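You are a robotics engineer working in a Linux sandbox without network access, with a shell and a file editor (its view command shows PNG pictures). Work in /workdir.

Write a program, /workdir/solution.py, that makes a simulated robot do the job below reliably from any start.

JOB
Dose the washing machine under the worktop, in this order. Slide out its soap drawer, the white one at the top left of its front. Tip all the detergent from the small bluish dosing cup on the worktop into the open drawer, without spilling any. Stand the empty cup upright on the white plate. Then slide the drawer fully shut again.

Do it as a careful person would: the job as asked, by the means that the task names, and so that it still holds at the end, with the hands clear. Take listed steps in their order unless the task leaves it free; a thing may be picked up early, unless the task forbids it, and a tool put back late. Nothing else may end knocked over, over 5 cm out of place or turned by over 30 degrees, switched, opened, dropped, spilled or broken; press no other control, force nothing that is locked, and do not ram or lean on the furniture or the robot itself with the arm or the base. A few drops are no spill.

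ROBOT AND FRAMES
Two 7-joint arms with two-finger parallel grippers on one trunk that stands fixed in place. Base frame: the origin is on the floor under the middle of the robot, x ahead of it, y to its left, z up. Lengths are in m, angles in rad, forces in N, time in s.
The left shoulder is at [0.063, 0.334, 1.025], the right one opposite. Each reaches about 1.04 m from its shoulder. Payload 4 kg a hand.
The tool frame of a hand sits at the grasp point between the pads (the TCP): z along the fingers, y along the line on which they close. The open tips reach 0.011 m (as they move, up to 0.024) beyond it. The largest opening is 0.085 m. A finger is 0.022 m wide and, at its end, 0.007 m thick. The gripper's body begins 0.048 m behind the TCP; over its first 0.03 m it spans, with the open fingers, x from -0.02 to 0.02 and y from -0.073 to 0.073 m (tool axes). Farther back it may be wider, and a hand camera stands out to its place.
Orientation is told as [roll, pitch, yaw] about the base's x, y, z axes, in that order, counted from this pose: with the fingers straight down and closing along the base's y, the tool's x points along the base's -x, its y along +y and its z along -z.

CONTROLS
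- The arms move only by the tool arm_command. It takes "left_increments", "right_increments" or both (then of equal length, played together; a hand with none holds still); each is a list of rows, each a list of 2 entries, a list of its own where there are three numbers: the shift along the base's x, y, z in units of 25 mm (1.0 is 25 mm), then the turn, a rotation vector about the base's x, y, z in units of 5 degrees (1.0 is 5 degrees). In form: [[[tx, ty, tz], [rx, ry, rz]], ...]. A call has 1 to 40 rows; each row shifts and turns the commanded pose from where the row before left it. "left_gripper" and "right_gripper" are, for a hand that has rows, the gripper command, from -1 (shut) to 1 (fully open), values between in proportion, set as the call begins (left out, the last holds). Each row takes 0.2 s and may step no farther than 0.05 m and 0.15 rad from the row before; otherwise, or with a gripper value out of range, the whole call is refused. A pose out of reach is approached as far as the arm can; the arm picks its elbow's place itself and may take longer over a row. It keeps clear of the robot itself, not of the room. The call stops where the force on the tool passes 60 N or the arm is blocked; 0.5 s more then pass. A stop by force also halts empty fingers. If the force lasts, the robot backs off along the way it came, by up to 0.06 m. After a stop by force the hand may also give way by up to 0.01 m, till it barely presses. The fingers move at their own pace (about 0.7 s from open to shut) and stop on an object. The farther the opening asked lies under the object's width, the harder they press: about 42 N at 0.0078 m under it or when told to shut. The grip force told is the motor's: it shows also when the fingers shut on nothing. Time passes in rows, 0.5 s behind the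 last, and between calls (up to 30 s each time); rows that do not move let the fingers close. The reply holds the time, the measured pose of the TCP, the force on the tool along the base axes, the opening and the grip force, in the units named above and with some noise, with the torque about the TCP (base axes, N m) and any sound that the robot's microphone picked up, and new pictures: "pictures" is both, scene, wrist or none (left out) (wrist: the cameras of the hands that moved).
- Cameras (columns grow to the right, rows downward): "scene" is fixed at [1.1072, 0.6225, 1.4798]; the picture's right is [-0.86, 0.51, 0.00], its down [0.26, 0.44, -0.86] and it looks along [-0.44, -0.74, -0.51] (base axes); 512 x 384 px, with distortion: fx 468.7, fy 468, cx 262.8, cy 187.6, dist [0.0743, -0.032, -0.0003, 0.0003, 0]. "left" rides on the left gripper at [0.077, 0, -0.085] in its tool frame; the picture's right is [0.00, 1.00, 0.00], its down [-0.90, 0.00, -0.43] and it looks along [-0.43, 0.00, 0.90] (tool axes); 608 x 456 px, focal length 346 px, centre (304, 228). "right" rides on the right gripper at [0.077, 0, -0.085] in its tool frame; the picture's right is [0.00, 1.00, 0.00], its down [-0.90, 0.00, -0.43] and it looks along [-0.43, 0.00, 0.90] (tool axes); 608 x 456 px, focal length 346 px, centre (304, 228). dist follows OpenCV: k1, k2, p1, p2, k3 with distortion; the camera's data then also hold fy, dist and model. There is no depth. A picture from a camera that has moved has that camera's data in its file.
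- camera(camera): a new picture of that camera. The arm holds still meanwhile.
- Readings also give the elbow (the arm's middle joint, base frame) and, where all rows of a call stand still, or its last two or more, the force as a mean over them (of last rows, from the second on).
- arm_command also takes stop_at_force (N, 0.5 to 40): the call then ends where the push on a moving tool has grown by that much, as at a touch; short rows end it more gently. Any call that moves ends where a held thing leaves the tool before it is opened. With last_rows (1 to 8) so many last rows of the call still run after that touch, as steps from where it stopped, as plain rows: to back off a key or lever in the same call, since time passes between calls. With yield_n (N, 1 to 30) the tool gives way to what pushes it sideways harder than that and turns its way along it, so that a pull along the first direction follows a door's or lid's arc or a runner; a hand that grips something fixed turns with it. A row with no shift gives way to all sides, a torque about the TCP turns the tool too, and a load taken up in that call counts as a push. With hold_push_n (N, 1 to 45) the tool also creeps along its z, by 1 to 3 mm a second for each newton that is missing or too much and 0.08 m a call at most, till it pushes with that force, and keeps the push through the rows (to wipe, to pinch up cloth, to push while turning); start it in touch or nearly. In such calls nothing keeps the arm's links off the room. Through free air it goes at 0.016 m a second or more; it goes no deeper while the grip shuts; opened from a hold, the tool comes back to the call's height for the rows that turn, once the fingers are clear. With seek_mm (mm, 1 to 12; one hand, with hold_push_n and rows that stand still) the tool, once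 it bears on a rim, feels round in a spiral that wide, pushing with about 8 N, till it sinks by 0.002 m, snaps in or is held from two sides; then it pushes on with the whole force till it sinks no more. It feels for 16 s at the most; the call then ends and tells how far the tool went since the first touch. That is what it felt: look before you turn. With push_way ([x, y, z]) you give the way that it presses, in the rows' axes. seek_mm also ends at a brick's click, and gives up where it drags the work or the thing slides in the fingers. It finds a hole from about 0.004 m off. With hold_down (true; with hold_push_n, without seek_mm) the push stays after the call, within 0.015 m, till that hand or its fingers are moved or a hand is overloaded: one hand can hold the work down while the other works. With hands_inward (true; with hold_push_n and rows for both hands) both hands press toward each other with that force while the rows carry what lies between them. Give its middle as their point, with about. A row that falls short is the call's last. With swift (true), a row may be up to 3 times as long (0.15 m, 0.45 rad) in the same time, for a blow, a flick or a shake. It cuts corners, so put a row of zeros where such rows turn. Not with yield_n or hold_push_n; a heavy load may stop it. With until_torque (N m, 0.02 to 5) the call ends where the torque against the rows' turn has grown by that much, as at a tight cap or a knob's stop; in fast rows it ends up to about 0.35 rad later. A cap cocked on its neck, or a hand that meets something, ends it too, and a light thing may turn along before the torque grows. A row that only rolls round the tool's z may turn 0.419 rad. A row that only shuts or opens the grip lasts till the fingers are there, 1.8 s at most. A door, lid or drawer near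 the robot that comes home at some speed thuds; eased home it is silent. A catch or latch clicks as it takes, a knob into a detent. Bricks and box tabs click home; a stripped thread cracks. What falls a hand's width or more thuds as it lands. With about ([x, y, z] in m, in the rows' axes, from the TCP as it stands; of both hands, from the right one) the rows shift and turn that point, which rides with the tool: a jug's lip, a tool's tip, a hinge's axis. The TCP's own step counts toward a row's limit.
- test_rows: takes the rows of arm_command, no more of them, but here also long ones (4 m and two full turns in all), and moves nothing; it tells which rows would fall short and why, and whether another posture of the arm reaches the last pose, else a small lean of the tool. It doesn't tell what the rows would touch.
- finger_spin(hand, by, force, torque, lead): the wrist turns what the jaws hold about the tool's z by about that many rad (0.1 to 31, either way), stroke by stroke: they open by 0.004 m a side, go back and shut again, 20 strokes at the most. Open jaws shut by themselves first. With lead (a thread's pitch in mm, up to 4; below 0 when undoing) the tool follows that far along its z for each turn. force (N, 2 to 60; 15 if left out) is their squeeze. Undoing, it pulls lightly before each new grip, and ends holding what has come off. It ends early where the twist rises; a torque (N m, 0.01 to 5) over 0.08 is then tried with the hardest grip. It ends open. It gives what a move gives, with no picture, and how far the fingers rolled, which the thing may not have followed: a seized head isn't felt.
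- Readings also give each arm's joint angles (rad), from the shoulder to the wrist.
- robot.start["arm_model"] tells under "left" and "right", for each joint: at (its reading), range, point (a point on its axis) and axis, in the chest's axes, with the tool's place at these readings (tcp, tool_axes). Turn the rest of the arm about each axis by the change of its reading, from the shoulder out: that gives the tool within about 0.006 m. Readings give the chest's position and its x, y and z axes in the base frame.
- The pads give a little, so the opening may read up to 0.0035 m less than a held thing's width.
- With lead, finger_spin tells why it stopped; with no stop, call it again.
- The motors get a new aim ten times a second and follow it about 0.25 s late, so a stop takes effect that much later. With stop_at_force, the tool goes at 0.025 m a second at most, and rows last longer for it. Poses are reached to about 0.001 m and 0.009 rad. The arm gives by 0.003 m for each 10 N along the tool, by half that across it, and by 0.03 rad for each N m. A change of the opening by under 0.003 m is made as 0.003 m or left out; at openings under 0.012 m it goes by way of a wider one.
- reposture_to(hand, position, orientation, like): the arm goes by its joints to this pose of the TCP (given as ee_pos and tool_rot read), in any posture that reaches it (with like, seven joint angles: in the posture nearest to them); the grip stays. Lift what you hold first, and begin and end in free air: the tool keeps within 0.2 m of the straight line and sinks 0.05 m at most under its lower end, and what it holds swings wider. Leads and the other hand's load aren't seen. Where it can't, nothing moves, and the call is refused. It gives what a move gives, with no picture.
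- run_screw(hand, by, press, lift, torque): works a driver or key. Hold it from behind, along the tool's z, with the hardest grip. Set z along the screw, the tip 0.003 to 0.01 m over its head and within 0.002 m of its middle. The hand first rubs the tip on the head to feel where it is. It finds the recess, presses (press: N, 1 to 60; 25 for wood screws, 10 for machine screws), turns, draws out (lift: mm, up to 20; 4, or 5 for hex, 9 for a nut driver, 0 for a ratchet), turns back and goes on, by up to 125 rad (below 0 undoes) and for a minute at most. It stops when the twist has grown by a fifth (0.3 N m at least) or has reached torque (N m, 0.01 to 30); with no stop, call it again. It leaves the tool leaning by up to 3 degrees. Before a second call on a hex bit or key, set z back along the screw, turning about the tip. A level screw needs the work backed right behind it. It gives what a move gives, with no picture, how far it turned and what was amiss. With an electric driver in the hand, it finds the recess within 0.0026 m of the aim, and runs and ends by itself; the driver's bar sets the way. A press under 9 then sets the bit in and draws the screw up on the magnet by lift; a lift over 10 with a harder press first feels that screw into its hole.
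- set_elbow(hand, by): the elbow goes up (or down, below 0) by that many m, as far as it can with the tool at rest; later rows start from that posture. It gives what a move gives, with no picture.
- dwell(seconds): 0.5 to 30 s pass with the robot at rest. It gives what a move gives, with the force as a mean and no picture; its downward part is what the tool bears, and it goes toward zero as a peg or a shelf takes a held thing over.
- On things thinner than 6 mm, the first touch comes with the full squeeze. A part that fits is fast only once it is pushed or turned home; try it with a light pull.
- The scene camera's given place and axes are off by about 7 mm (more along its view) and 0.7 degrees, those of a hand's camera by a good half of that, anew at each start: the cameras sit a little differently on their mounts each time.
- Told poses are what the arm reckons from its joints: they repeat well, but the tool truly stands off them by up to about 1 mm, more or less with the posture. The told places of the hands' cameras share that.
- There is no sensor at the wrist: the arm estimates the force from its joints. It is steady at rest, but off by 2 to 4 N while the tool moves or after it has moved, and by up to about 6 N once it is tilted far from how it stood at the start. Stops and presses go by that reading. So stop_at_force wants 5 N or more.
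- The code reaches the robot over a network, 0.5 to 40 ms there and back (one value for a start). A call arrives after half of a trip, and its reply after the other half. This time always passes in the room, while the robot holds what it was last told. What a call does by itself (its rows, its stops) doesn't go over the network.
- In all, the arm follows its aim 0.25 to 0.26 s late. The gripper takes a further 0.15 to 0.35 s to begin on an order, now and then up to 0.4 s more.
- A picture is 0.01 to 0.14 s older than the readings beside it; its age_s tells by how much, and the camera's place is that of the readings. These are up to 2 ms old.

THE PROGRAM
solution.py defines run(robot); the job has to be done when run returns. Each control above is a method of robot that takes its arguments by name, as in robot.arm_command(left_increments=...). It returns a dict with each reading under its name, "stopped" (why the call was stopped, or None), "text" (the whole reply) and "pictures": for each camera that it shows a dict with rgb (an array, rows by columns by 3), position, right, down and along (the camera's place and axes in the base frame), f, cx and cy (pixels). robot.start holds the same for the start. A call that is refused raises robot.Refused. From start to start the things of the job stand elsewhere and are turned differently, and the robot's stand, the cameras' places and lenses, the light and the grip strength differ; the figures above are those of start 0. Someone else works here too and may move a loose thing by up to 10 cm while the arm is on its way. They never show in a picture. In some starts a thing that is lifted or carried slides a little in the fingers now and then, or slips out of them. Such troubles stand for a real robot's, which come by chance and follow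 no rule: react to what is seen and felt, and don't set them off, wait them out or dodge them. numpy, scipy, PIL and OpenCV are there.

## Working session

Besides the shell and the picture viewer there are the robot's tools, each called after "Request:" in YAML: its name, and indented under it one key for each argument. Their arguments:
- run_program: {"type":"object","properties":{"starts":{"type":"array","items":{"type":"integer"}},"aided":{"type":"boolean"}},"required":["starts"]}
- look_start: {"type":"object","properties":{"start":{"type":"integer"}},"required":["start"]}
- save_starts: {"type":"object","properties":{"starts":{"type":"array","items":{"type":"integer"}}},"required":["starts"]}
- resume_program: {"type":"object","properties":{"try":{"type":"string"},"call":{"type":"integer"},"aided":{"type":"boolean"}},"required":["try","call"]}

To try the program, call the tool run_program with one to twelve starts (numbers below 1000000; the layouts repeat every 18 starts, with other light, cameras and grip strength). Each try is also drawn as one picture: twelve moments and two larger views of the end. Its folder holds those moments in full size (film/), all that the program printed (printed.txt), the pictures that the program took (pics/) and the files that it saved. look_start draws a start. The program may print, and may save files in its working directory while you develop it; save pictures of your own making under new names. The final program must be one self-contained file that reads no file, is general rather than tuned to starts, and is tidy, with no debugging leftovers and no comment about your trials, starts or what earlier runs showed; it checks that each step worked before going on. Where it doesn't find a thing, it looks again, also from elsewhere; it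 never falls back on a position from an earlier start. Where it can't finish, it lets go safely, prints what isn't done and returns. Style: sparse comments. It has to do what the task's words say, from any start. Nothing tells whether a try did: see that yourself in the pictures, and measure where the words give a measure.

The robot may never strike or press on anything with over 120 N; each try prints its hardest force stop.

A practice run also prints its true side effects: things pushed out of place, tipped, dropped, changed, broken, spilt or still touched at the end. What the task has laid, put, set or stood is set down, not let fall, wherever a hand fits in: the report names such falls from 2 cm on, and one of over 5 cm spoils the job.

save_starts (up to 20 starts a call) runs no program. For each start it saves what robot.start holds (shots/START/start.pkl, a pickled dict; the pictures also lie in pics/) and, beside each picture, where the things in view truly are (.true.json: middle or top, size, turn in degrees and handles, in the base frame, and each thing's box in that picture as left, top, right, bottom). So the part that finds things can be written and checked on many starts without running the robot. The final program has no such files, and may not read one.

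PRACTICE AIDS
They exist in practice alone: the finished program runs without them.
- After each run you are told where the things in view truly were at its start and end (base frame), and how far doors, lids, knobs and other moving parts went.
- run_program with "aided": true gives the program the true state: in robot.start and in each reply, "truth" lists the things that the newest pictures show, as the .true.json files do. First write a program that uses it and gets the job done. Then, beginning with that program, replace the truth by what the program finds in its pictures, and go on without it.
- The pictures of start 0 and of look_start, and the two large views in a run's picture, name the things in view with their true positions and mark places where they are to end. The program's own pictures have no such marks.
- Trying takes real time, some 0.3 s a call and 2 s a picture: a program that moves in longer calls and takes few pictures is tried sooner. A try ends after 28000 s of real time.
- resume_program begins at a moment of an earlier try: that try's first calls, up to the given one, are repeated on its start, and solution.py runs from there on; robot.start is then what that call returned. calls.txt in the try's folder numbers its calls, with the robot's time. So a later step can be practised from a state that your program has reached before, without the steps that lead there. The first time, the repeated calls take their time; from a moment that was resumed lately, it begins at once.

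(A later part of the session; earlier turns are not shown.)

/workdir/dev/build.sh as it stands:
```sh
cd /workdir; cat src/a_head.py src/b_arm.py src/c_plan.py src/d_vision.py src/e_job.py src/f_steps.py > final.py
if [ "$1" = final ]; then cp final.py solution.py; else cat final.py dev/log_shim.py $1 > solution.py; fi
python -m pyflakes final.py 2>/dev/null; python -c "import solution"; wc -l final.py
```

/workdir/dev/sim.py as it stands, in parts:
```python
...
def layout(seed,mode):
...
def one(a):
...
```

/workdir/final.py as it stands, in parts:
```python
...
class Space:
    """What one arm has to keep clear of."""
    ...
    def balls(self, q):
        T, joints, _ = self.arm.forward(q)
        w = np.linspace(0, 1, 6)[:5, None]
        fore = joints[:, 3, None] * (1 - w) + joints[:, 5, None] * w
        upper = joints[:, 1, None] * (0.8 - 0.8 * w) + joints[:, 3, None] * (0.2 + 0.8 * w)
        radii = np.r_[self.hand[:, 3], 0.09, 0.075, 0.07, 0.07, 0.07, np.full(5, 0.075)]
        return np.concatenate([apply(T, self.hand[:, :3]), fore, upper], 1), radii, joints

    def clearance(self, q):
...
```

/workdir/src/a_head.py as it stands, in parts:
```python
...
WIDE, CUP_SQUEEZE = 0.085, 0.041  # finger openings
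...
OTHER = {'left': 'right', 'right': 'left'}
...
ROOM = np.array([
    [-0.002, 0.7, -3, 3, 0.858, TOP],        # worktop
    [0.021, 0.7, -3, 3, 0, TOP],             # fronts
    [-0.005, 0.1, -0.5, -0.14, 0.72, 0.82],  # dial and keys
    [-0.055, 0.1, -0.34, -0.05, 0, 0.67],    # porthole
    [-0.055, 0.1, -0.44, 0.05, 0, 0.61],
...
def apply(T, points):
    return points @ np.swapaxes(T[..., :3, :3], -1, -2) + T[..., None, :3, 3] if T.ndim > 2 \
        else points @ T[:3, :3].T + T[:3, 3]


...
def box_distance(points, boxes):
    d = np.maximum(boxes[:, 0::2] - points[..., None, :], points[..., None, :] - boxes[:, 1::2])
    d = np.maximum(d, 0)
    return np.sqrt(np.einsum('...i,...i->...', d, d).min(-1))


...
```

```bash
cd /workdir && cat src/d_vision.py; cat dev/sim.py
```

```text
class View:
    """A picture, its camera, and the pixels that the robot itself does not cover."""

    def __init__(self, name, picture, balls, radii):
        self.name, self.mounted, self.pose = name, np.eye(4), None
        self.mounted[:3] = np.array([picture[k] for k in ('right', 'down', 'along', 'position')]).T
        self.focal = np.array([picture['f'], picture.get('fy', picture['f'])])
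        self.centre = np.array([picture['cx'], picture['cy']]) - 0.5
        rgb = np.asarray(picture['rgb'], np.float32)
        clear = np.pad(np.ones(np.subtract(rgb.shape[:2], 4), np.float32), 2)
        if 'dist' in picture:
            K = np.vstack([np.c_[np.diag(self.focal), self.centre], Z])
            rgb, clear = (cv2.undistort(a, K, np.array(picture['dist'])) for a in (rgb, clear))
        red, green, blue = cv2.split(cv2.GaussianBlur(rgb, (0, 0), 1.0) + 8)
        self.light, self.tint = green, np.log(blue / np.sqrt(red * green))
        balls = apply(np.linalg.inv(self.mounted), balls)
        rays = self.rays(self.grid(4), np.eye(4))
        along = rays @ balls.T / np.linalg.norm(rays, axis=-1)[..., None]
        free = ((along < 0.02) | ((balls ** 2).sum(1) - along ** 2 > radii ** 2)).all(-1)
        self.clear = np.float32((cv2.resize(np.float32(free), clear.shape[::-1]) > 0.99) & (clear > 0.99))

    def grid(self, step):
        return np.stack(np.meshgrid(*(np.arange(step / 2, n, step) for n in self.light.shape[::-1])), -1)

    def rays(self, pixels, pose=None):
        flat = (pixels - self.centre) / self.focal
        return np.concatenate([flat, np.ones_like(flat[..., :1])], -1) @ (
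            self.pose if pose is None else pose)[:3, :3].T

    def on_level(self, pixels, z, pose=None):
        """Where the pixels' rays meet a level plane; far away where they do not."""
        eye, rays = (self.pose if pose is None else pose)[:3, 3], self.rays(pixels, pose)
        reach = (z - eye[2]) / rays[..., 2:]
        return eye + np.where(reach > 0, reach, 1e3) * rays

    def pixels(self, points, pose=None):
        p = apply(np.linalg.inv(self.pose if pose is None else pose), points)
        return np.where(p[..., 2:] > 0.02, self.centre + self.focal * p[..., :2] / np.maximum(p[..., 2:], 0.02), -99)


def sample(image, pixels):
    flat = np.float32(pixels).reshape(-1, 2)
    padded = np.pad(flat, ((0, -len(flat) % 256), (0, 0))).reshape(-1, 256, 2)
    values = cv2.remap(np.float32(image), padded, None, cv2.INTER_LINEAR)
    return values.ravel()[:len(flat)].reshape(pixels.shape[:-1])


def ramp(value, scale):
    return np.clip(value / scale, -1, 1)


def in_sight(point, eye):
    """Whether a point of an edge shows plainly from the eye."""
    if point[2] >= UNDER:
        return (eye[0] > -0.03) == (point[2] > UNDER)
    under_worktop = point + (eye - point) * point[0] / max(point[0] - eye[0], 1e-3)
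    return eye[0] < -0.1 and under_worktop[2] < UNDER - 0.005 and not 0.1 < point[1] < eye[1] - 0.01


def guess_kitchen(views):
    """Tries each long line as the worktop's edge and slides the machine along it: (place, evidence)."""
    guesses, samples = set(), []
    for view in views:
        pixels = view.grid(10).reshape(-1, 2)
        pixels = pixels[sample(view.clear, pixels) > 0.99]
        level, tint = sample(view.light, pixels), sample(view.tint, pixels)
        beige = np.min([ramp(level - 80, 20), ramp(-0.03 - tint, 0.05), ramp(tint + 0.42, 0.08)], 0)
        white = np.minimum(ramp(level - 85, 30), ramp(tint + 0.02, 0.06))
        samples.append((view.mounted[:3, 3], view.rays(pixels, view.mounted), beige, white, ramp(65 - level, 20)))
        for image in (view.light, 128 + 200 * view.tint):
            found = cv2.createLineSegmentDetector().detect(np.uint8(np.clip(image, 0, 255)))[0]
            ends = np.empty((0, 2, 2)) if found is None else found.reshape(-1, 2, 2)
            ends = ends[np.linalg.norm(ends[:, 0] - ends[:, 1], axis=1) > 60]
            for z in (TOP, UNDER):
                for a, b in view.on_level(ends, z, view.mounted)[..., :2]:
                    inward = np.array([a[1] - b[1], b[0] - a[0]]) / np.linalg.norm(a - b)
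                    inward *= np.sign(inward @ a)
                    if 0.25 < inward @ a < 1.0:
                        guesses.add((round(np.arctan2(inward[1], inward[0]), 2), round(inward @ a, 2)))
    found, slides = [(0, 0, None)], np.arange(-1.2, 1.2, 0.01)
    for yaw, distance in guesses:
        into = np.linalg.inv(turn(Z, yaw) @ shift(distance * X))
        top_score, scores = 0, np.zeros((3, len(slides)))
        for eye, rays, beige, white, dark in samples:
            eye, rays = apply(into, eye), rays @ into[:3, :3].T

            def meet(axis, value):
                reach = (value - eye[axis]) / rays[:, axis]
                return eye + np.where(reach > 0, reach, 1e3)[:, None] * rays
            top, under, front = meet(2, TOP), meet(2, UNDER), meet(0, FACE)
            on_top = ((top[:, 0] > 0) | (under[:, 0] > 0)) & (top[:, 0] < 0.5)
            top_score += beige[on_top].sum()
            facing = ~on_top & (eye[0] < 0) & (np.abs(front[:, 2] - 0.47) < 0.38)
            y, side, door = (p[facing, 1] - slides[:, None] for p in (front, meet(0, FACE + 0.06), meet(0, -0.015)))
            radius = np.hypot(door - PORTHOLE[0], meet(0, -0.015)[facing, 2] - PORTHOLE[1])
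            beyond = np.minimum(y, side) > 0.108
            scores += [((y > -0.49) & ~beyond & (radius > PORTHOLE[2])) @ white[facing],
                       (radius < PORTHOLE[2] - 0.02) @ dark[facing], (beyond & (y < 0.3)) @ dark[facing]]
        total = 0.5 * top_score + np.array([2, 1, 0.5]) @ scores
        k = np.argmax(total)
        found.append((total[k], scores[:2, k].min(), [*(turn(Z, yaw) @ [distance, slides[k], 0, 1])[:2], yaw]))
    _, evidence, place = max(found, key=lambda f: f[0])
    return place, evidence


class Sight:
    """The kitchen's place and each camera's mounting error, fitted to the edges seen so far."""

    def __init__(self, place):
        self.state = np.r_[place, np.zeros(18)]
        self.prior = self.state.copy()
        self.spread = np.r_[0.05, 0.05, 0.05, np.outer([1, 0.6, 0.6], [0.004, 0.004, 0.009, 0.007, 0.007, 0.007]).ravel()]
        self.marks, self.touches = {}, []

    def kitchen(self, state=None):
        x, y, yaw = (self.state if state is None else state)[:3]
        return shift(x, y, 0) @ turn(Z, yaw)

    def camera(self, view, state=None):
        error = (self.state if state is None else state)[3:].reshape(3, 6)[CAMERAS.index(view.name)]
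        return np.linalg.inv(self.kitchen(state)) @ view.mounted @ shift(error[:3]) @ turn(error[3:], 1)

    def mark(self, view, reach):
        """Looks up to `reach` across each expected edge: (points, normals, pixels found, edge numbers)."""
        pose, marks = self.camera(view), []
        eye, images = pose[:3, 3], (view.light, view.light * view.tint)
        for number, (a, b, kind) in enumerate(EDGES):
            ends = np.linspace(a, b, int(np.linalg.norm(np.subtract(a, b)) / 0.025) + 2)
            for p, q in zip(ends, ends[1:]):
                middle = (p + q) / 2
                if not in_sight(middle, eye):
                    continue
                piece = view.pixels(np.linspace(p, q, 6), pose)
                way = piece[-1] - piece[0]
                if piece.min() < 0 or np.linalg.norm(way) < 3:
                    continue
                normal = np.array([way[1], -way[0]]) / np.linalg.norm(way)
                far = int(np.clip(reach * view.focal[0] / np.linalg.norm(middle - eye), 4, 60))
                across = np.arange(-far - 3, far + 4)
                pixels = piece + across[:, None, None] * normal
                if sample(view.clear, pixels).min() < 0.99:
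                    continue
                light, blue = (sample(image, pixels).mean(1) for image in images)
                rise, bluer = light[5:-1] - light[1:-5], blue[5:-1] - blue[1:-5]
                strength = {'lighter': rise / 35, 'bluer': bluer / 10, 'any': np.hypot(rise, 2 * bluer) / 15,
                            'seam': (np.minimum(light[6:], light[:-6]) - light[3:-3]) / 7}[kind]
                k = np.argmax(strength)
                if strength[k] > 1 and 0 < k < len(strength) - 1:
                    left, peak, right = strength[k - 1:k + 2]
                    offset = k - far + 0.5 * (right - left) / (2 * peak - left - right + 1e-9)
                    marks.append([*middle, *normal, *(view.pixels(middle, pose) + offset * normal), number])
        marks = np.array(marks).reshape(-1, 8)
        return marks[:, :3], marks[:, 3:5], marks[:, 5:7], marks[:, 7].astype(int)

    def misses(self, view, state):
        points, normals, found, _ = self.marks[view]
        return ((view.pixels(points, self.camera(view, state)) - found) * normals).sum(1)

    def fit(self, scale):
        def residuals(state):
            parts = [(state - self.prior) / self.spread]
            parts += [[(apply(np.linalg.inv(self.kitchen(state)), p)[0] - FACE) / 0.0007] for p in self.touches]
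            for view, marks in self.marks.items():
                miss = self.misses(view, state) / scale
                share = np.bincount(marks[3], minlength=1)[marks[3]]
                parts.append(np.sign(miss) * np.sqrt(np.log1p(miss ** 2) * 3 / (share + 2)) * scale)
            return np.concatenate(parts)
        self.state = least_squares(residuals, self.state, x_scale=self.spread, max_nfev=25).x

    def add(self, views, reaches):
        """Fits to more pictures; tells how many marks in them agree on the machine's place along the worktop."""
        for reach in reaches:
            for view in views:
                self.marks[view] = self.mark(view, reach)
            self.fit(1.5 + 100 * reach)
        upright = np.array([a[2] != b[2] for a, b, _ in EDGES])
        return sum((upright[self.marks[v][3]] & (np.abs(self.misses(v, self.state)) < 3)).sum() for v in views)


def on_worktop(points, margin=0.0):
    return (np.abs(points[..., 0] - 0.275) < 0.27 - margin) & (np.abs(points[..., 1] - 0.09) < 0.58 - margin)


def against_worktop(view):
    """The pixels that have the worktop behind them, and the picture's tint and light relative to it."""
    bare = on_worktop(view.on_level(view.grid(1) - 0.5, TOP), 0.008) & (view.clear > 0)
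    usual = bare if bare.any() else ...
    return bare, view.tint - np.median(view.tint[usual]), view.light / np.median(view.light[usual])


def patches(mask):
    count, labels, stats, _ = cv2.connectedComponentsWithStats(np.uint8(mask))
    return [np.argwhere(labels == k)[:, ::-1].astype(float) for k in range(1, count) if stats[k, 4] >= 15]


def spots_round(middle, span, step):
    offsets = np.arange(-span, span + step, step)
    spots = np.stack(np.meshgrid(middle[0] + offsets, middle[1] + offsets, middle[2]), -1).reshape(-1, 3)
    return spots[on_worktop(spots, 0.01)]


def match_outline(view, image, spots, outline, scale):
    """The spot at which the image is most plainly higher inside an outline than outside: (score, spot)."""
    spots = spots[sample(np.ones_like(image), view.pixels(spots)) > 0]
    if not len(spots):
        return 0, None
    away = (spots[:, :2] - view.pose[:2, 3]) @ [[1], [1j]]
    values, seen = [], True
    for side in outline:
        flat = away / np.abs(away) * (side[:, :2] @ [1, 1j])
        pixels = view.pixels(spots[:, None] + np.stack(np.broadcast_arrays(flat.real, flat.imag, side[:, 2]), -1))
        values.append(sample(image, pixels))
        seen = seen & (sample(view.clear, pixels) > 0.99)
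    score = (ramp(values[0] - values[1], scale) * seen).sum(1) / (seen.sum(1) + 0.2 * seen.shape[1])
    k = np.argmax(score)
    return score[k], spots[(score > score[k] - 0.04) & (np.linalg.norm(spots - spots[k], axis=1) < 0.015)].mean(0)


def find_plate(view):
    _, bluer, light = against_worktop(view)
    pale = cv2.GaussianBlur(np.minimum(bluer + 0.25 * np.log(light), light - 0.65), (0, 0), 0.8)
    angles = np.linspace(0, 2 * np.pi, 48, False)
    outline = [ring(PLATE_R + d, PLATE_RIM - PLATE_WELL, angles) for d in (-0.008, 0.008)]
    spots = spots_round((0.275, 0.09, PLATE_WELL), 0.6, 0.006)
    return match_outline(view, pale, spots[on_worktop(spots, 0.04) & (spots[:, 0] < 0.46)], outline, 0.08)


def find_glass(view, near, span):
    """The upright cup by its faint blue outline, which shows only from close by."""
    far, sides = np.linspace(-np.pi / 2, np.pi / 2, 13), np.array([1, -1]) * np.pi / 2
    outline = [np.vstack([ring(CUP_RIM + d, CUP_H + d / 2, far), ring(CUP_FOOT + d, -d / 2, far[::2] + np.pi)]
                         + [ring(CUP_FOOT + d + h * (CUP_RIM - CUP_FOOT), h * CUP_H, sides)
                            for h in np.linspace(0.1, 0.9, 7)]) for d in (-0.003, 0.003)]
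    return match_outline(view, cv2.GaussianBlur(view.tint, (0, 0), 1.5), spots_round(near, span, 0.002), outline, 0.03)


def find_detergent(view):
    """The foot of the full cup, from a dark blue patch of the right size that stands free on the worktop."""
    bare, bluer, light = against_worktop(view)
    angles, found = np.linspace(0, 2 * np.pi, 24, False), [(0, None)]
    ways = ring(1, 0, angles)[:, :2]
    for patch in patches(bare & (bluer > 0.17) & (light < 0.85)):
        foot = view.on_level(patch.mean(0), TOP + 0.02) - 0.02 * Z
        body = view.pixels(foot + ring(CUP_FOOT, np.array([[0], [0.035]]), angles).reshape(-1, 3))
        size = len(patch) / max(cv2.contourArea(cv2.convexHull(np.float32(body))), 1)
        free = sample(bare, patch[np.argmax(patch @ ways.T, 0)] + 2 * ways).mean()
        depth = np.percentile(sample(bluer, patch), 85)
        if 0.25 < size < 1.5 and free > 0.4 and depth > 0.27 and cv2.contourArea(
                cv2.convexHull(np.float32(patch))) < 1.3 * len(patch):
            found.append((depth * free, foot))
    return max(found, key=lambda f: f[0])


def find_level(view, foot):
    """How far above `foot` the detergent's far edge is in the held cup; None if the cup shows none."""
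    heights, away = np.arange(-0.015, 0.07, 0.0005), np.arctan2(*(foot - view.pose[:3, 3])[1::-1])
    pixels = view.pixels(foot + ring(CUP_FOOT, heights[:, None], away + np.linspace(-0.6, 0.6, 15)))
    tint, light = sample(view.tint, pixels), np.log(sample(view.light, pixels))
    edge = np.minimum(tint[:-8] - tint[8:], light[8:] - light[:-8]).mean(1)
    return heights[np.argmax(edge) + 4] if edge.max() > 0.12 else None
"""Kinematic stand-in for the robot: runs the planning and the step logic on made-up layouts."""
import os; os.environ['OMP_NUM_THREADS']=os.environ['OPENBLAS_NUM_THREADS']='1'
import sys,pickle,time,io,contextlib; sys.path.insert(0,'/workdir/dev')
from geo import mframe,truths
exec(open('/workdir/final.py').read())
np.set_printoptions(precision=2,suppress=True,linewidth=200,legacy='1.25')
class Fake:
    class Refused(Exception): pass
    def __init__(s,k,K,cup,plate):
        s.start=pickle.load(open(f'/workdir/shots/{k}/start.pkl','rb')); s.K,s.cup,s.plate=K,cup,plate; s.inv=np.linalg.inv(K)
        s.arms={h:Arm(s.start,h) for h in OTHER}; s.q={h:np.array(s.start[h+'_joint angles']) for h in OTHER}
        s.gap={h:WIDE for h in OTHER}; s.cmd={h:s.fk(h) for h in OTHER}; s.start.update(s.reply()); s.minarm=s.minroom=1; s.nrep=0; s.short=0; s.way=0; s.opening=0; s.hold=None; s.log=[]
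    def fk(s,h): return s.arms[h].forward(s.q[h][None])[0][0]
    def reply(s,stopped=None):
        d=dict(stopped=stopped,text='')
        for h in OTHER:
            T=s.fk(h)@DOWN; d.update({h+'_ee_pos':T[:3,3],h+'_tool_rot':Rotation.from_matrix(T[:3,:3]).as_euler('xyz'),h+'_joint angles':s.q[h].copy(),h+'_finger_gap':s.gap[h]})
        return d
    def watch(s,h,q):
        a=Space(s.arms[h],s.K,ROOM,[],s.gap[h],pads=False); b=Space(s.arms[OTHER[h]],s.K,ROOM,[],s.gap[OTHER[h]])
        A,ra,_=a.balls(q); B,rb,_=b.balls(s.q[OTHER[h]][None])
        d=(np.linalg.norm(A[:,:,None]-B[0],axis=-1)-ra[:,None]-rb).min(); r=(box_distance(apply(s.inv,A),ROOM)-ra).min()
        if d<s.minarm: s.minarm=d; s.minarm_at=s.where()
        if r<s.minroom: s.minroom=r; s.minroom_at=s.where()
    def where(s):
        fr=sys._getframe(1); t=[]
        while fr: t.append(fr.f_code.co_name); fr=fr.f_back
        return '/'.join(x for x in t if hasattr(Job,x) and x not in ('play','move','slide','attempt','travel','enter'))
    def reposture_to(s,hand,position,orientation,like):
        T=shift(position); T[:3,:3]=Rotation.from_euler('xyz',orientation).as_matrix(); T=T@DOWN; q=np.array(like)[None]
        for _ in range(8): q,m=s.arms[hand].step(q,T[None])
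        Q=np.linspace(s.q[hand],q[0],12); s.watch(hand,Q); s.way+=np.abs(q[0]-s.q[hand])@JOINT_WEIGHT; s.q[hand]=q[0]; s.cmd[hand]=T; s.nrep+=1; s.log.append((s.where(),hand,'rep',q[0])); return s.reply()
    def dwell(s,seconds): return s.reply()
    def follow(s,h,rows,q,T):
        for t,r in rows:
            if np.linalg.norm(t)*0.025>0.05 or np.linalg.norm(r)*5*DEG>0.15: raise s.Refused('row too long')
            T=T.copy(); T[:3,3]+=np.array(t)*0.025; T[:3,:3]=Rotation.from_rotvec(np.array(r)*5*DEG).as_matrix()@T[:3,:3]
            for _ in range(4): q,m=s.arms[h].step(q,T[None],0.03)
            yield q,T,m[0]
    def test_rows(s,**a):
        h='left' if 'left_increments' in a else 'right'
        ok=all(m<0.004 for _,_,m in s.follow(h,a[h+'_increments'],s.q[h][None],s.cmd[h]))
        return dict(text='every row is in reach' if ok else 'falls short')
    def arm_command(s,stop_at_force=None,**a):
        h='left' if 'left_increments' in a else 'right'; rows=a[h+'_increments']; assert len(rows)<=40
        if h+'_gripper' in a:
            g=(a[h+'_gripper']+1)/2*WIDE; P=s.inv@s.fk(h)
            if g<0.045 and apart(P[:3,3],s.cup)<0.015 and P[2,3]<0.95: g=0.052; s.hold=h,np.linalg.inv(P)@shift(s.cup)
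            elif s.hold and s.hold[0]==h: s.hold=None
            if g==0 and P[2,3]<0.775: g=0.029
            s.gap[h]=g
        stopped=None; Q=[]
        for q,T,m in s.follow(h,rows,s.q[h][None],s.cmd[h]):
            s.q[h]=q[0]; s.cmd[h]=T; Q.append(q[0]); P=s.inv@T
            if s.hold and s.hold[0]==h: s.cup=(P@s.hold[1])[:3,3]
            if m>0.004: s.short+=1; s.cmd[h]=s.fk(h); break
            if stop_at_force and stop_at_force<15:
                if s.hold and s.cup[2]<=(PLATE_WELL if apart(s.cup,s.plate)<0.05 else TOP) or not s.hold and P[0,3]+finger_lead(P,s.gap[h])>=FACE: stopped='force'; break
        s.watch(h,np.array(Q)); s.log.append((s.where(),h,'arm',s.q[h],(s.inv@s.fk(h))[:3,3])); return s.reply(stopped)
class V:
    def __init__(s,name): s.name=name
class SimJob(Job):
    def view(s,name,picture=None):
        v=V(name); f=s.robot
        if name!='scene':
            P=f.inv@f.fk(name); v.tool=P
            for thing in ('cup','plate'):
                if thing in f.moves and apart(P[:3,3],getattr(f,thing))<0.16 and P[2,3]>0.92 and (thing=='plate')==bool(s.held): setattr(f,thing,getattr(f,thing)+f.moves.pop(thing))
        return v
    def sees(s,v,p):
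        if v.name=='scene': return s.robot.rng.random()<0.6 or s.cup is None or s.plate is None
        C=v.tool@shift(0.077,0,-0.085)@turn(Y,-0.445); d=apply(np.linalg.inv(C),p); return d[2]>0 and abs(d[1]/d[2])<0.8 and abs(d[0]/d[2])<0.62
    def spot_cup(s,v,exact=False):
        if not s.sees(v,s.robot.cup+0.03*Z) or (v.name=='scene' and not s.full): return False
        s.cup=s.robot.cup+(s.robot.bias if v.name=='scene' else 0); return True
    def spot_plate(s,v):
        if not s.sees(v,s.robot.plate+(0 if v.name=='scene' else ring(0.03,0,heading(v.tool)))): return False
        s.plate=s.robot.plate+(s.robot.bias if v.name=='scene' else 0); return True
    def measure_level(s): return None
def layout(seed,mode):
    rng=np.random.default_rng(seed); k=seed%18; o,M=mframe(k); K=np.eye(4); K[:3,:3]=M; K[:3,3]=o; T=truths(k)
    f=lambda n,z:np.r_[((np.array(T[n]['centre'])-o)@M)[:2],z]; cup,plate=f('detergent dosing cup',TOP),f('white side plate',PLATE_WELL)
    F=Fake(k,K,cup,plate); F.rng=rng; F.moves={}; F.bias=np.r_[rng.normal(0,0.015,2),0]
    reach=lambda p:min(apart(apply(K,p),a.shoulder) for a in F.arms.values())
    while mode:
        dc,dp=[ring(0.1*rng.random()**0.5,0,rng.uniform(0,6.28)) for _ in range(2)]
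        if mode==2: dc,dp=(dc,0*dp) if rng.random()<0.5 else (0*dc,dp)
        c,p=cup+dc,plate+dp
        if 0.04<c[0]<0.36 and c[1]>-0.38 and 0.095<p[0]<0.34 and apart(c,p)>0.17 and reach(c)<0.98 and reach(p)<max(1.0,reach(plate)+1e-6):
            if mode==1: F.cup,F.plate=c,p
            else: F.moves=dict(cup=dc,plate=dp)
            break
    return F
def one(a):
    seed,mode=a; F=layout(seed,mode); g=globals(); K=F.K; mv=dict(F.moves); c0,p0=F.cup,F.plate
    place=[*K[:2,3],np.arctan2(K[1,0],K[0,0])]
    g['guess_kitchen']=lambda v:(place+F.rng.normal(0,[0.005,0.005,0.01]),100)
    def add(s,v,r): s.state[:3]=place; return 10
    Sight.add=add; Sight.fit=lambda s,x:None; Sight.camera=lambda s,v,state=None:None; g['Job']=SimJob
    out=io.StringIO(); t=time.time()
    with contextlib.redirect_stdout(out):
        try: run(F)
        except Exception as e:
            import traceback; print('CRASH',traceback.format_exc()[-600:])
    return dict(seed=seed,out=out.getvalue().replace('\n',' '),arm=F.minarm,arm_at=F.minarm_at,room=F.minroom,room_at=F.minroom_at,rep=F.nrep,way=F.way,short=F.short,t=time.time()-t,off=apart(F.cup,F.plate),c=c0[:2],p=p0[:2],mv={k:v[:2] for k,v in mv.items() if v.any()},log=F.log)
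if __name__=='__main__':
    from multiprocessing import Pool
    mode,a,b=map(int,sys.argv[1:4]); R=Pool(2).map(one,[(s,mode) for s in range(a,b)],1)
    for r in R:
        if r['out']!='Done. ' or r['arm']<0.02 or r['room']<0.002 or r['way']>22 or r['short']:
            print(r['seed'],f"L{r['seed']%18}",r['c'],r['p'],r['mv'],f"arm {r['arm']:.3f} {r['arm_at']} room {r['room']:.3f} {r['room_at']} way {r['way']:.0f} short {r['short']}",r['out'].replace('Trying again: ','TA ').replace('Done. ','OK'))
    print('done',sum('Done.' in r['out'] for r in R),'/',len(R),'clean',sum(r['out']=='Done. ' for r in R),'way',np.mean([r['way'] for r in R]).round(1),'rep',np.mean([r['rep'] for r in R]).round(1),'time',np.mean([r['t'] for r in R]).round(1),'max',max(r['t'] for r in R))
    if b-a==1:
        for l in R[0]['log']: print(*l)
```

```bash
cd /workdir && cat dev/log_shim.py dev/fault_shim.py dev/fault.sh dev/digest.py dev/lg.sh; ls; ls runs 2>/dev/null | tail -5; nproc
```

```text
# ---- practice logging ----
import pickle as _pk, sys as _s
class _Log:
    def __init__(s, r): s.r = r; s.start = r.start; s.Refused = r.Refused; s.n = 0; s.rec = []; s.now = r.start; s.job = None; s.h = 'left'
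    def out(s, *a): print(*a, file=open('log.txt', 'a'))
    def __getattr__(s, name):
        def call(**a):
            s.n += 1
            fr = _s._getframe(1); tags = []
            while fr: tags.append(fr.f_code.co_name); fr = fr.f_back
            tag = next((t for t in tags if t not in ('play', 'move', 'slide', 'grip', 'view', 'travel', 'enter')), '')
            try: d = getattr(s.r, name)(**a)
            except s.r.Refused as e:
                s.out(s.n, name, "REFUSED", e, np.round(a.get('like', 0), 2)); raise
            j = s.job
            if 't' in d and name != 'test_rows':
                s.now = d
                h = s.h = a.get('hand') or ('left' if 'left_increments' in a else 'right' if 'right_increments' in a else None) or s.h
                extra = [l[:60] for l in d['text'].split('\n') if not l.startswith(('t:', 'left_', 'right_', 'chest')) and 'joints allow' not in l]
                j.now = d
                s.out(s.n, tag, name[:3], h[0], 't', d['t'], 'p', j.pose(h)[:3, 3].round(4), 'F', (j.kitchen[:3, :3].T @ d[h + '_ft_force']).round(1), 'gap', d[h + '_finger_gap'], d[h + '_gripper_force'], 'q', np.round(d[h + '_joint angles'], 2),
                      ('like', np.abs(np.array(a['like']) - d[h + '_joint angles']).max().round(2)) if 'like' in a else '', *extra)
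            for c, p in (d.get('pictures') or {}).items():
                p = dict(p); p['rgb'] = cv2.imencode('.png', p['rgb'])[1]
                s.out(s.n, tag, 'picture', c)
                s.rec.append(dict(n=s.n, cam=c, pic=p, truth=d.get('truth'), now={k: v for k, v in s.now.items() if k not in ('pictures', 'truth')}, tags=tags, kitchen=j.kitchen, state=j.sight.state, opening=j.opening, held=j.held, cup=j.cup, plate=j.plate))
            return d
        return call
_run, _Job = run, Job
class Job(_Job):
    def __init__(s, robot): super().__init__(robot); robot.job = s
def _wrap(f, name):
    def g(*a, **k):
        r = f(*a, **k)
        print('   #', name, *[np.round(x, 4) if x is not None else x for x in (r if isinstance(r, tuple) else [r])], file=open('log.txt', 'a'))
        return r
    return g
for _n in ['guess_kitchen', 'find_plate', 'find_glass', 'find_detergent', 'find_level']: globals()[_n] = _wrap(globals()[_n], _n)
Sight.add = _wrap(Sight.add, 'marks')
_fit = Sight.fit
def _f(s, scale):
    a = s.state[:3].copy(); _fit(s, scale)
    if scale == 2: print('   # touchfit', ((s.state[:3] - a) * [1e3, 1e3, 57.3]).round(1), file=open('log.txt', 'a'))
Sight.fit = _f
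def run(robot):
    np.set_printoptions(suppress=True, linewidth=200, legacy='1.25')
    L = _Log(robot)
    try: _run(L)
    finally:
        _pk.dump(L.rec, open('rec.pkl', 'wb')); _pk.dump(dict(start=robot.start, kitchen=L.job.kitchen, state=L.job.sight.state, cup=L.job.cup, plate=L.job.plate), open('end.pkl', 'wb'))


# ---- practice faults ----
_T = np.array([[0.841, -0.177, 0.968, -0.006], [0.617, -0.215, 0.844, -0.276], [0.647, 0.174, 0.717, 0.764], [0.619, -0.239, 0.83, 0.299], [0.729, -0.464, 0.918, -0.089], [0.875, -0.062, 0.701, 0.354], [0.25, -0.855, 0.703, -0.721], [0.624, -0.322, 0.899, -0.049], [0.577, -0.208, 0.983, -0.006], [0.651, -0.481, 0.95, -0.101], [0.727, -0.124, 1.012, -0.011], [0.609, -0.242, 0.913, -0.208], [0.737, 0.272, 0.684, 0.79], [0.938, 0.01, 0.733, 0.199], [0.776, -0.254, 0.911, -0.094], [0.811, 0.309, 0.732, 0.57], [0.154, -0.597, 0.397, -0.613], [0.808, 0.059, 0.644, 0.32]])
_PLAN = {FAULTS}
_J3 = Job
class Job(_J3):
    faults = None
    def hit(s, name):
        f = s.faults or {}
        if name in f:
            v = f.pop(name); print('FAULT', name, v); s.robot.out('   # FAULT', name, v); return v
    def survey(s):
        super().survey()
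        k = int(np.argmin(np.linalg.norm(_T - np.r_[apply(s.kitchen, s.cup)[:2], apply(s.kitchen, s.plate)[:2]], axis=1)))
        s.faults = dict(_PLAN.get(k, {})); s.blind = 0
    def view(s, name, picture=None):
        v = super().view(name, picture)
        if name == 'scene' and getattr(s, 'blind', 0) > 0:
            s.blind -= 1; v.clear *= 0
        return v
    def grasp_plans(s, hand):
        v = s.hit('cup')
        if v: s.cup = s.cup + [v[0], v[1], 0]; s.blind = v[2]
        v = s.hit('cup_late')
        if v: s.cup = s.cup + [v[0], v[1], 0]; s.skip = v[2]
        return super().grasp_plans(hand)
    def spot_cup(s, view, exact=False):
        if exact and getattr(s, 'skip', 0) > 0: s.skip -= 1; return True
        return super().spot_cup(view, exact)
    def carry_to(s, spots):
        if len(spots) > 1 and spots[0] is s.plate:
            v = s.hit('plate')
            if v: s.plate = spots[0] = s.plate + [v[0], v[1], 0]; s.blind = v[2]
            v = s.hit('plate_late')
            if v: s.plate = spots[0] = s.plate + [v[0], v[1], 0]; s.skip_p = v[2]
        if len(spots) == 1 and s.hit('reach'): return False
        return super().carry_to(spots)
    def plate_stays(s, aimed, slack):
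        if getattr(s, 'skip_p', 0) > 0: s.skip_p -= 1; return True
        return super().plate_stays(aimed, slack)
    def lift(s):
        v = s.hit('slip')
        if v:
            h = s.held[0]; s.move(h, shift(v * Z) @ s.pose(h)); s.grip(h, 0.06)
            g, s.held = s.held, None
            s.move(h, shift(0.04 * Z) @ s.pose(h)); s.grip(h, CUP_SQUEEZE); s.held = g
            s.slide(h, 0.002 * Z, 0.01)
        return super().lift()
    def slide(s, hand, by, step, **o):
        if step == 0.008 and s.opening > 0.05 and s.hit('handle'):
            s.grip(hand, 0.05); super().slide(hand, -0.035 * X, 0.01); s.grip(hand, 0); by = by * 0.35
        return super().slide(hand, by, step, **o)
    def measure_level(s):
        if s.level is None and s.held and s.pose(s.held[0])[2, 3] > 0.96 and s.hit('left'): return 0.005
        return super().measure_level()
    def check_stands(s, hand):
        if s.hit('check'): raise Failed('injected')
        return super().check_stands(hand)
cd /workdir; python - "$1" <<'E'
import sys
open('/tmp/fault.py','w').write(open('/workdir/dev/fault_shim.py').read().replace('FAULTS',sys.argv[1])+(sys.argv[2] if len(sys.argv)>2 else ''))
E
[ -n "$2" ] && cat $2 >> /tmp/fault.py
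bash dev/build.sh /tmp/fault.py
import sys,glob,re,pickle; sys.path.insert(0,'/workdir/dev')
import numpy as np
from geo import mframe,truths
np.set_printoptions(precision=1,suppress=True,linewidth=200)
for run in sorted(sum([glob.glob(f'/workdir/runs/{p}*') for p in sys.argv[1:]],[])):
    s=int(re.search(r'start(\d+)',run).group(1))
    try: e=pickle.load(open(run+'/end.pkl','rb'))
    except Exception: print(run,'no end'); continue
    o,M=mframe(s); K=np.eye(4); K[:3,:3]=M; K[:3,3]=o; E=np.linalg.inv(K)@e['kitchen']
    L=open(run+'/log.txt').read().split('\n')
    g=lambda k:[l.split(k)[1].split() for l in L if '# '+k in l]
    ev=[round(float(x[-1])) for x in g('guess_kitchen')]
    def after(tag,k):
        out=[];on=False
        for l in L:
            if not l.startswith(' '): on=tag in l
            elif on and k in l: out.append(l.split(k)[1].split()[0][:4].replace('0.','.'))
        return ' '.join(out)
    held=[float(re.search(r'gap (\S+)',l).group(1)) for l in L if re.match(r'\d+ (lift|dose|pour|carry_to|lower) arm',l)]
    print(s,f'L{s%18}','K',np.r_[E[:2,3]*1e3,np.degrees(np.arctan2(E[1,0],E[0,0]))],'ev',*ev,'mk',*[x[0] for x in g('marks')],'tf',*[' '.join(x) for x in g('touchfit')],'| glass',after('take_cup','find_glass'),'| lvl',*[x[0][3:6] if x[0]!='None' else '-' for x in g('find_level')],
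      '| plate',after('plate_stays','find_plate'),'| chk',after('check_stands','find_plate'),after('check_stands','find_glass'),'| gap',(min(held),max(held)) if held else '', 'ref',sum('REFUSED' in l for l in L),'click',sum('click' in l for l in L),'thud'*sum('thud' in l for l in L),'rep',sum(' rep ' in l for l in L))
# usage: lg.sh run from-pattern nlines
sed -n "/$2/,\$p" /workdir/runs/$1/log.txt | grep -v " rep " | sed -E 's/ F \[[^]]*\]//; s/ +/ /g; s/ picture / pic /' | cut -c1-${4:-150} | awk '/^ #/{printf "%s",$0;next}{printf "\n%s",$0}' | head -$3; echo
dev
final.py
old
pics
runs
shots
solution.py
src
start0
view
013_start1
013_start2
013_start3
013_start4
013_start5
2
```

```bash
cd /workdir && bash dev/build.sh && cat > dev/t_room.py <<'E'
import sys; sys.argv=['x']
exec(open('/workdir/dev/sim.py').read().split("if __name__")[0])
for k in range(18):
    F=layout(k,0)
    out=[]
    for h in OTHER:
        a=Space(F.arms[h],F.K,ROOM,[],WIDE,pads=False); A,ra,_=a.balls(F.q[h][None]); P=apply(F.inv,A)[0]
        d=np.array([box_distance(P,ROOM[i:i+1])-ra for i in range(len(ROOM))]); i,j=np.unravel_index(d.argmin(),d.shape)
        out.append(f'{h} {d.min():.3f} box{i} ball{j} {P[j]}')
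    print(k,*out)
E
python dev/t_room.py; python dev/sim.py 0 1 2 | head -20
```

```text
1283 final.py
0 left 0.241 box13 ball16 [-0.28 -0.08  1.49] right -0.019 box8 ball17 [-0.12 -0.57  1.44]
1 left 0.267 box13 ball17 [-0.61 -0.17  1.44] right -0.034 box8 ball19 [-0.08 -0.51  1.46]
2 left 0.264 box0 ball0 [-0.13  0.1   1.15] right 0.145 box8 ball21 [-0.23 -0.41  1.42]
3 left 0.264 box13 ball16 [-0.19  0.16  1.47] right 0.208 box7 ball21 [-0.17 -0.27  1.42]
4 left 0.220 box13 ball16 [-0.36 -0.09  1.51] right 0.105 box8 ball19 [-0.22 -0.52  1.48]
5 left 0.187 box9 ball17 [-0.17  0.88  1.44] right 0.258 box13 ball16 [-0.38  0.3   1.47]
6 left 0.198 box13 ball16 [-0.47 -0.08  1.53] right 0.012 box7 ball17 [-0.04 -0.39  1.42]
7 left 0.280 box13 ball17 [-0.57 -0.1   1.43] right -0.024 box8 ball19 [-0.09 -0.51  1.44]
8 left 0.275 box13 ball17 [-0.64 -0.16  1.44] right 0.008 box8 ball19 [-0.13 -0.52  1.44]
9 left 0.248 box0 ball1 [-0.09  0.19  1.15] right 0.043 box10 ball16 [ 0.11 -0.22  1.43]
10 left 0.229 box13 ball16 [-0.34 -0.07  1.5 ] right 0.090 box8 ball19 [-0.2  -0.48  1.47]
11 left 0.284 box13 ball17 [-0.62 -0.09  1.43] right 0.080 box8 ball20 [-0.19 -0.47  1.47]
12 left 0.247 box13 ball16 [-0.2   0.09  1.49] right 0.063 box8 ball21 [-0.15 -0.44  1.44]
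13 left 0.199 box0 ball22 [-0.18  0.87  1.11] right 0.246 box13 ball16 [-0.33  0.25  1.49]
14 left 0.239 box13 ball16 [-0.32 -0.13  1.49] right 0.067 box8 ball20 [-0.18 -0.49  1.49]
15 left 0.255 box13 ball16 [-0.19 -0.01  1.48] right 0.137 box8 ball16 [-0.19 -0.38  1.43]
16 left 0.285 box13 ball16 [-0.48 -0.08  1.45] right 0.132 box8 ball22 [-0.2  -0.39  1.11]
17 left 0.200 box0 ball22 [-0.18  0.88  1.11] right 0.245 box13 ball16 [-0.35  0.33  1.49]
1 L1 [ 0.12 -0.17] [ 0.33 -0.06] {} arm -0.076 touch/feel_down/stand_cup/__init__/__init__ room -0.034 look_at/survey/__init__/__init__ way 14 short 0 OK
done 1 / 1 clean 1 way 14.3 rep 15.0 time 14.0 max 14.01367974281311
make_room/look_at/survey/__init__/__init__ left rep [ 0.2  0.  -0.   1.6  0.   1.5  2.5]
look_at/survey/__init__/__init__ right rep [-0.05  0.06 -0.97  1.43  0.28  1.72  1.84]
look_at/survey/__init__/__init__ right rep [ 0.31 -0.05 -1.05  1.54  0.42  1.74  0.99]
look_at/survey/__init__/__init__ right rep [ 0.47  0.33 -0.86  1.82  0.98  1.5   0.4 ]
look_at/survey/__init__/__init__ right rep [ 0.63  0.71 -0.66  2.1   1.54  1.26 -0.19]
look_at/survey/__init__/__init__ right rep [ 0.61  0.64 -0.71  2.16  1.73  1.12 -0.69]
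grip/open_drawer/__init__/__init__ right arm [ 0.61  0.64 -0.71  2.16  1.73  1.12 -0.69] [-0.15 -0.15  0.91]
open_drawer/__init__/__init__ right rep [ 0.8   0.99 -0.44  1.67  1.61  1.28  0.76]
open_drawer/__init__/__init__ right rep [ 1.    1.33 -0.18  1.19  1.49  1.45  2.2 ]
grip/open_drawer/__init__/__init__ right arm [ 1.    1.33 -0.18  1.19  1.49  1.45  2.2 ] [-0.08 -0.01  0.78]
open_drawer/__init__/__init__ right arm [ 0.95  1.36 -0.15  1.21  1.53  1.4   2.17] [-0.04 -0.01  0.76]
open_drawer/__init__/__init__ right arm [ 0.91  1.35 -0.14  1.23  1.56  1.37  2.16] [-0.02 -0.01  0.76]
open_drawer/__init__/__init__ right arm [ 0.9   1.35 -0.13  1.24  1.57  1.35  2.15] [-0.01 -0.01  0.76]
open_drawer/__init__/__init__ right arm [ 0.9   1.35 -0.13  1.24  1.57  1.35  2.15] [-0.01 -0.01  0.76]
grip/open_drawer/__init__/__init__ right arm [ 0.9   1.35 -0.13  1.24  1.57  1.35  2.15] [-0.01 -0.01  0.76]
open_drawer/__init__/__init__ right arm [ 0.93  1.35 -0.14  1.22  1.55  1.38  2.16] [-0.03 -0.01  0.76]
open_drawer/__init__/__init__ right arm [ 1.    1.38 -0.17  1.16  1.5   1.44  2.19] [-0.08 -0.01  0.76]
open_drawer/__init__/__init__ right arm [ 1.08  1.41 -0.2   1.07  1.45  1.52  2.23] [-0.13 -0.01  0.76]
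```

```bash
cd /workdir && cat > dev/t_mr.py <<'E'
import sys; seed,mode=map(int,sys.argv[1:3]); sys.argv=['x']
exec(open('/workdir/dev/sim.py').read().split("if __name__")[0])
_route=Space.route
def route(s,a,b):
    t=time.time(); r=_route(s,a,b); print('route',s.arm.name,a,b,s.clearance(np.array([a,b])).round(3)*1000,None if r is None else len(r),round(time.time()-t,1),file=sys.stderr); return r
Space.route=route
r=one((seed,mode))
for l in r['log']:
    if l[2]=='rep': print(*l)
print({k:v for k,v in r.items() if k!='log'})
E
python dev/t_mr.py 1 0
```

```text
make_room/look_at/survey left rep [ 0.2  0.  -0.   1.6  0.   1.5  2.5]
look_at/survey right rep [-0.05  0.06 -0.97  1.43  0.28  1.72  1.84]
look_at/survey right rep [ 0.31 -0.05 -1.05  1.54  0.42  1.74  0.99]
look_at/survey right rep [ 0.47  0.33 -0.86  1.82  0.98  1.5   0.4 ]
look_at/survey right rep [ 0.63  0.71 -0.66  2.1   1.54  1.26 -0.19]
look_at/survey right rep [ 0.61  0.64 -0.71  2.16  1.73  1.12 -0.69]
open_drawer right rep [ 0.8   0.99 -0.44  1.67  1.61  1.28  0.76]
open_drawer right rep [ 1.    1.33 -0.18  1.19  1.49  1.45  2.2 ]
pick_cup/dose left rep [ 0.25  0.21 -0.18  1.71 -0.08  0.8   1.83]
pick_cup/dose left rep [ 0.3   0.43 -0.37  1.82 -0.17  0.11  1.17]
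pick_cup/dose left rep [ 0.35  0.64 -0.55  1.94 -0.25 -0.59  0.5 ]
make_room/shut_drawer left rep [ 0.27  0.54 -0.28  1.22  0.2   0.62  0.06]
make_room/shut_drawer left rep [ 0.13  0.14 -0.14  1.41  0.1   1.19  0.06]
make_room/shut_drawer left rep [ 0.   -0.25  0.    1.6   0.    1.75  0.06]
shut_drawer right rep [ 1.2   1.23 -0.23  1.08  1.44  1.64  2.37]
{'seed': 1, 'out': 'Done. ', 'arm': -0.07572899854630866, 'arm_at': 'touch/feel_down/stand_cup', 'room': -0.03443973084964654, 'room_at': 'look_at/survey', 'rep': 15, 'way': 14.273944543254073, 'short': 0, 't': 13.64721941947937, 'off': 2.0929535332706698e-13, 'c': array([ 0.12, -0.17]), 'p': array([ 0.33, -0.06]), 'mv': {}}route right [-0.41  0.18 -0.88  1.33  0.14  1.69  2.69] [ 1.39  1.42  0.39  0.84  0.85  1.69 -2.22] [-23.  44.] None 0.4
route left [ 0.6   0.11 -0.01  1.4   0.    1.63  2.53] [0.2 0.  0.  1.6 0.  1.5 2.5] [167. 160.] 1 0.0
route right [-0.41  0.18 -0.88  1.33  0.14  1.69  2.69] [ 0.61  0.64 -0.71  2.16  1.73  1.12 -0.69] [-23.  45.] 3 0.0
route right [ 0.61  0.64 -0.71  2.16  1.73  1.12 -0.69] [ 1.    1.33 -0.18  1.19  1.49  1.45  2.2 ] [34. 58.] 1 0.0
route right [ 1.2   1.29 -0.25  0.96  1.38  1.68  2.4 ] [ 0.8  -0.25  0.    1.6   0.    1.75  2.4 ] [32. 41.] None 0.6
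route right [ 1.2   1.29 -0.25  0.96  1.38  1.68  2.4 ] [ 0.6  -0.25  0.    1.6   0.    1.75  2.4 ] [32. 44.] None 0.6
route right [ 1.2   1.29 -0.25  0.96  1.38  1.68  2.4 ] [2.6 0.  0.  1.6 0.  1.5 2.4] [32. 49.] None 0.6
route right [ 1.2   1.29 -0.25  0.96  1.38  1.68  2.4 ] [-2.4  0.   0.   1.6  0.   1.5  2.4] [32. 54.] None 0.6
route right [ 1.2   1.29 -0.25  0.96  1.38  1.68  2.4 ] [-2.4  -0.25  0.    1.6   0.    1.75  2.4 ] [32. 49.] None 0.6
route right [ 1.2   1.29 -0.25  0.96  1.38  1.68  2.4 ] [-2.6  0.   0.   1.6  0.   1.5  2.4] [32. 53.] None 0.6
route left [ 0.2  0.  -0.   1.6  0.   1.5  2.5] [ 0.35  0.64 -0.55  1.94 -0.25 -0.59  0.5 ] [ 61. -14.] 1 0.0
route left [ 0.4   0.93 -0.42  1.03  0.29  0.06  0.06] [ 0.   -0.25  0.    1.6   0.    1.75  0.06] [-28.  77.] 1 0.0
route right [ 1.2   1.29 -0.25  0.96  1.38  1.68  2.4 ] [ 1.2   1.23 -0.23  1.08  1.44  1.64  2.37] [32. 27.] 1 0.0
```

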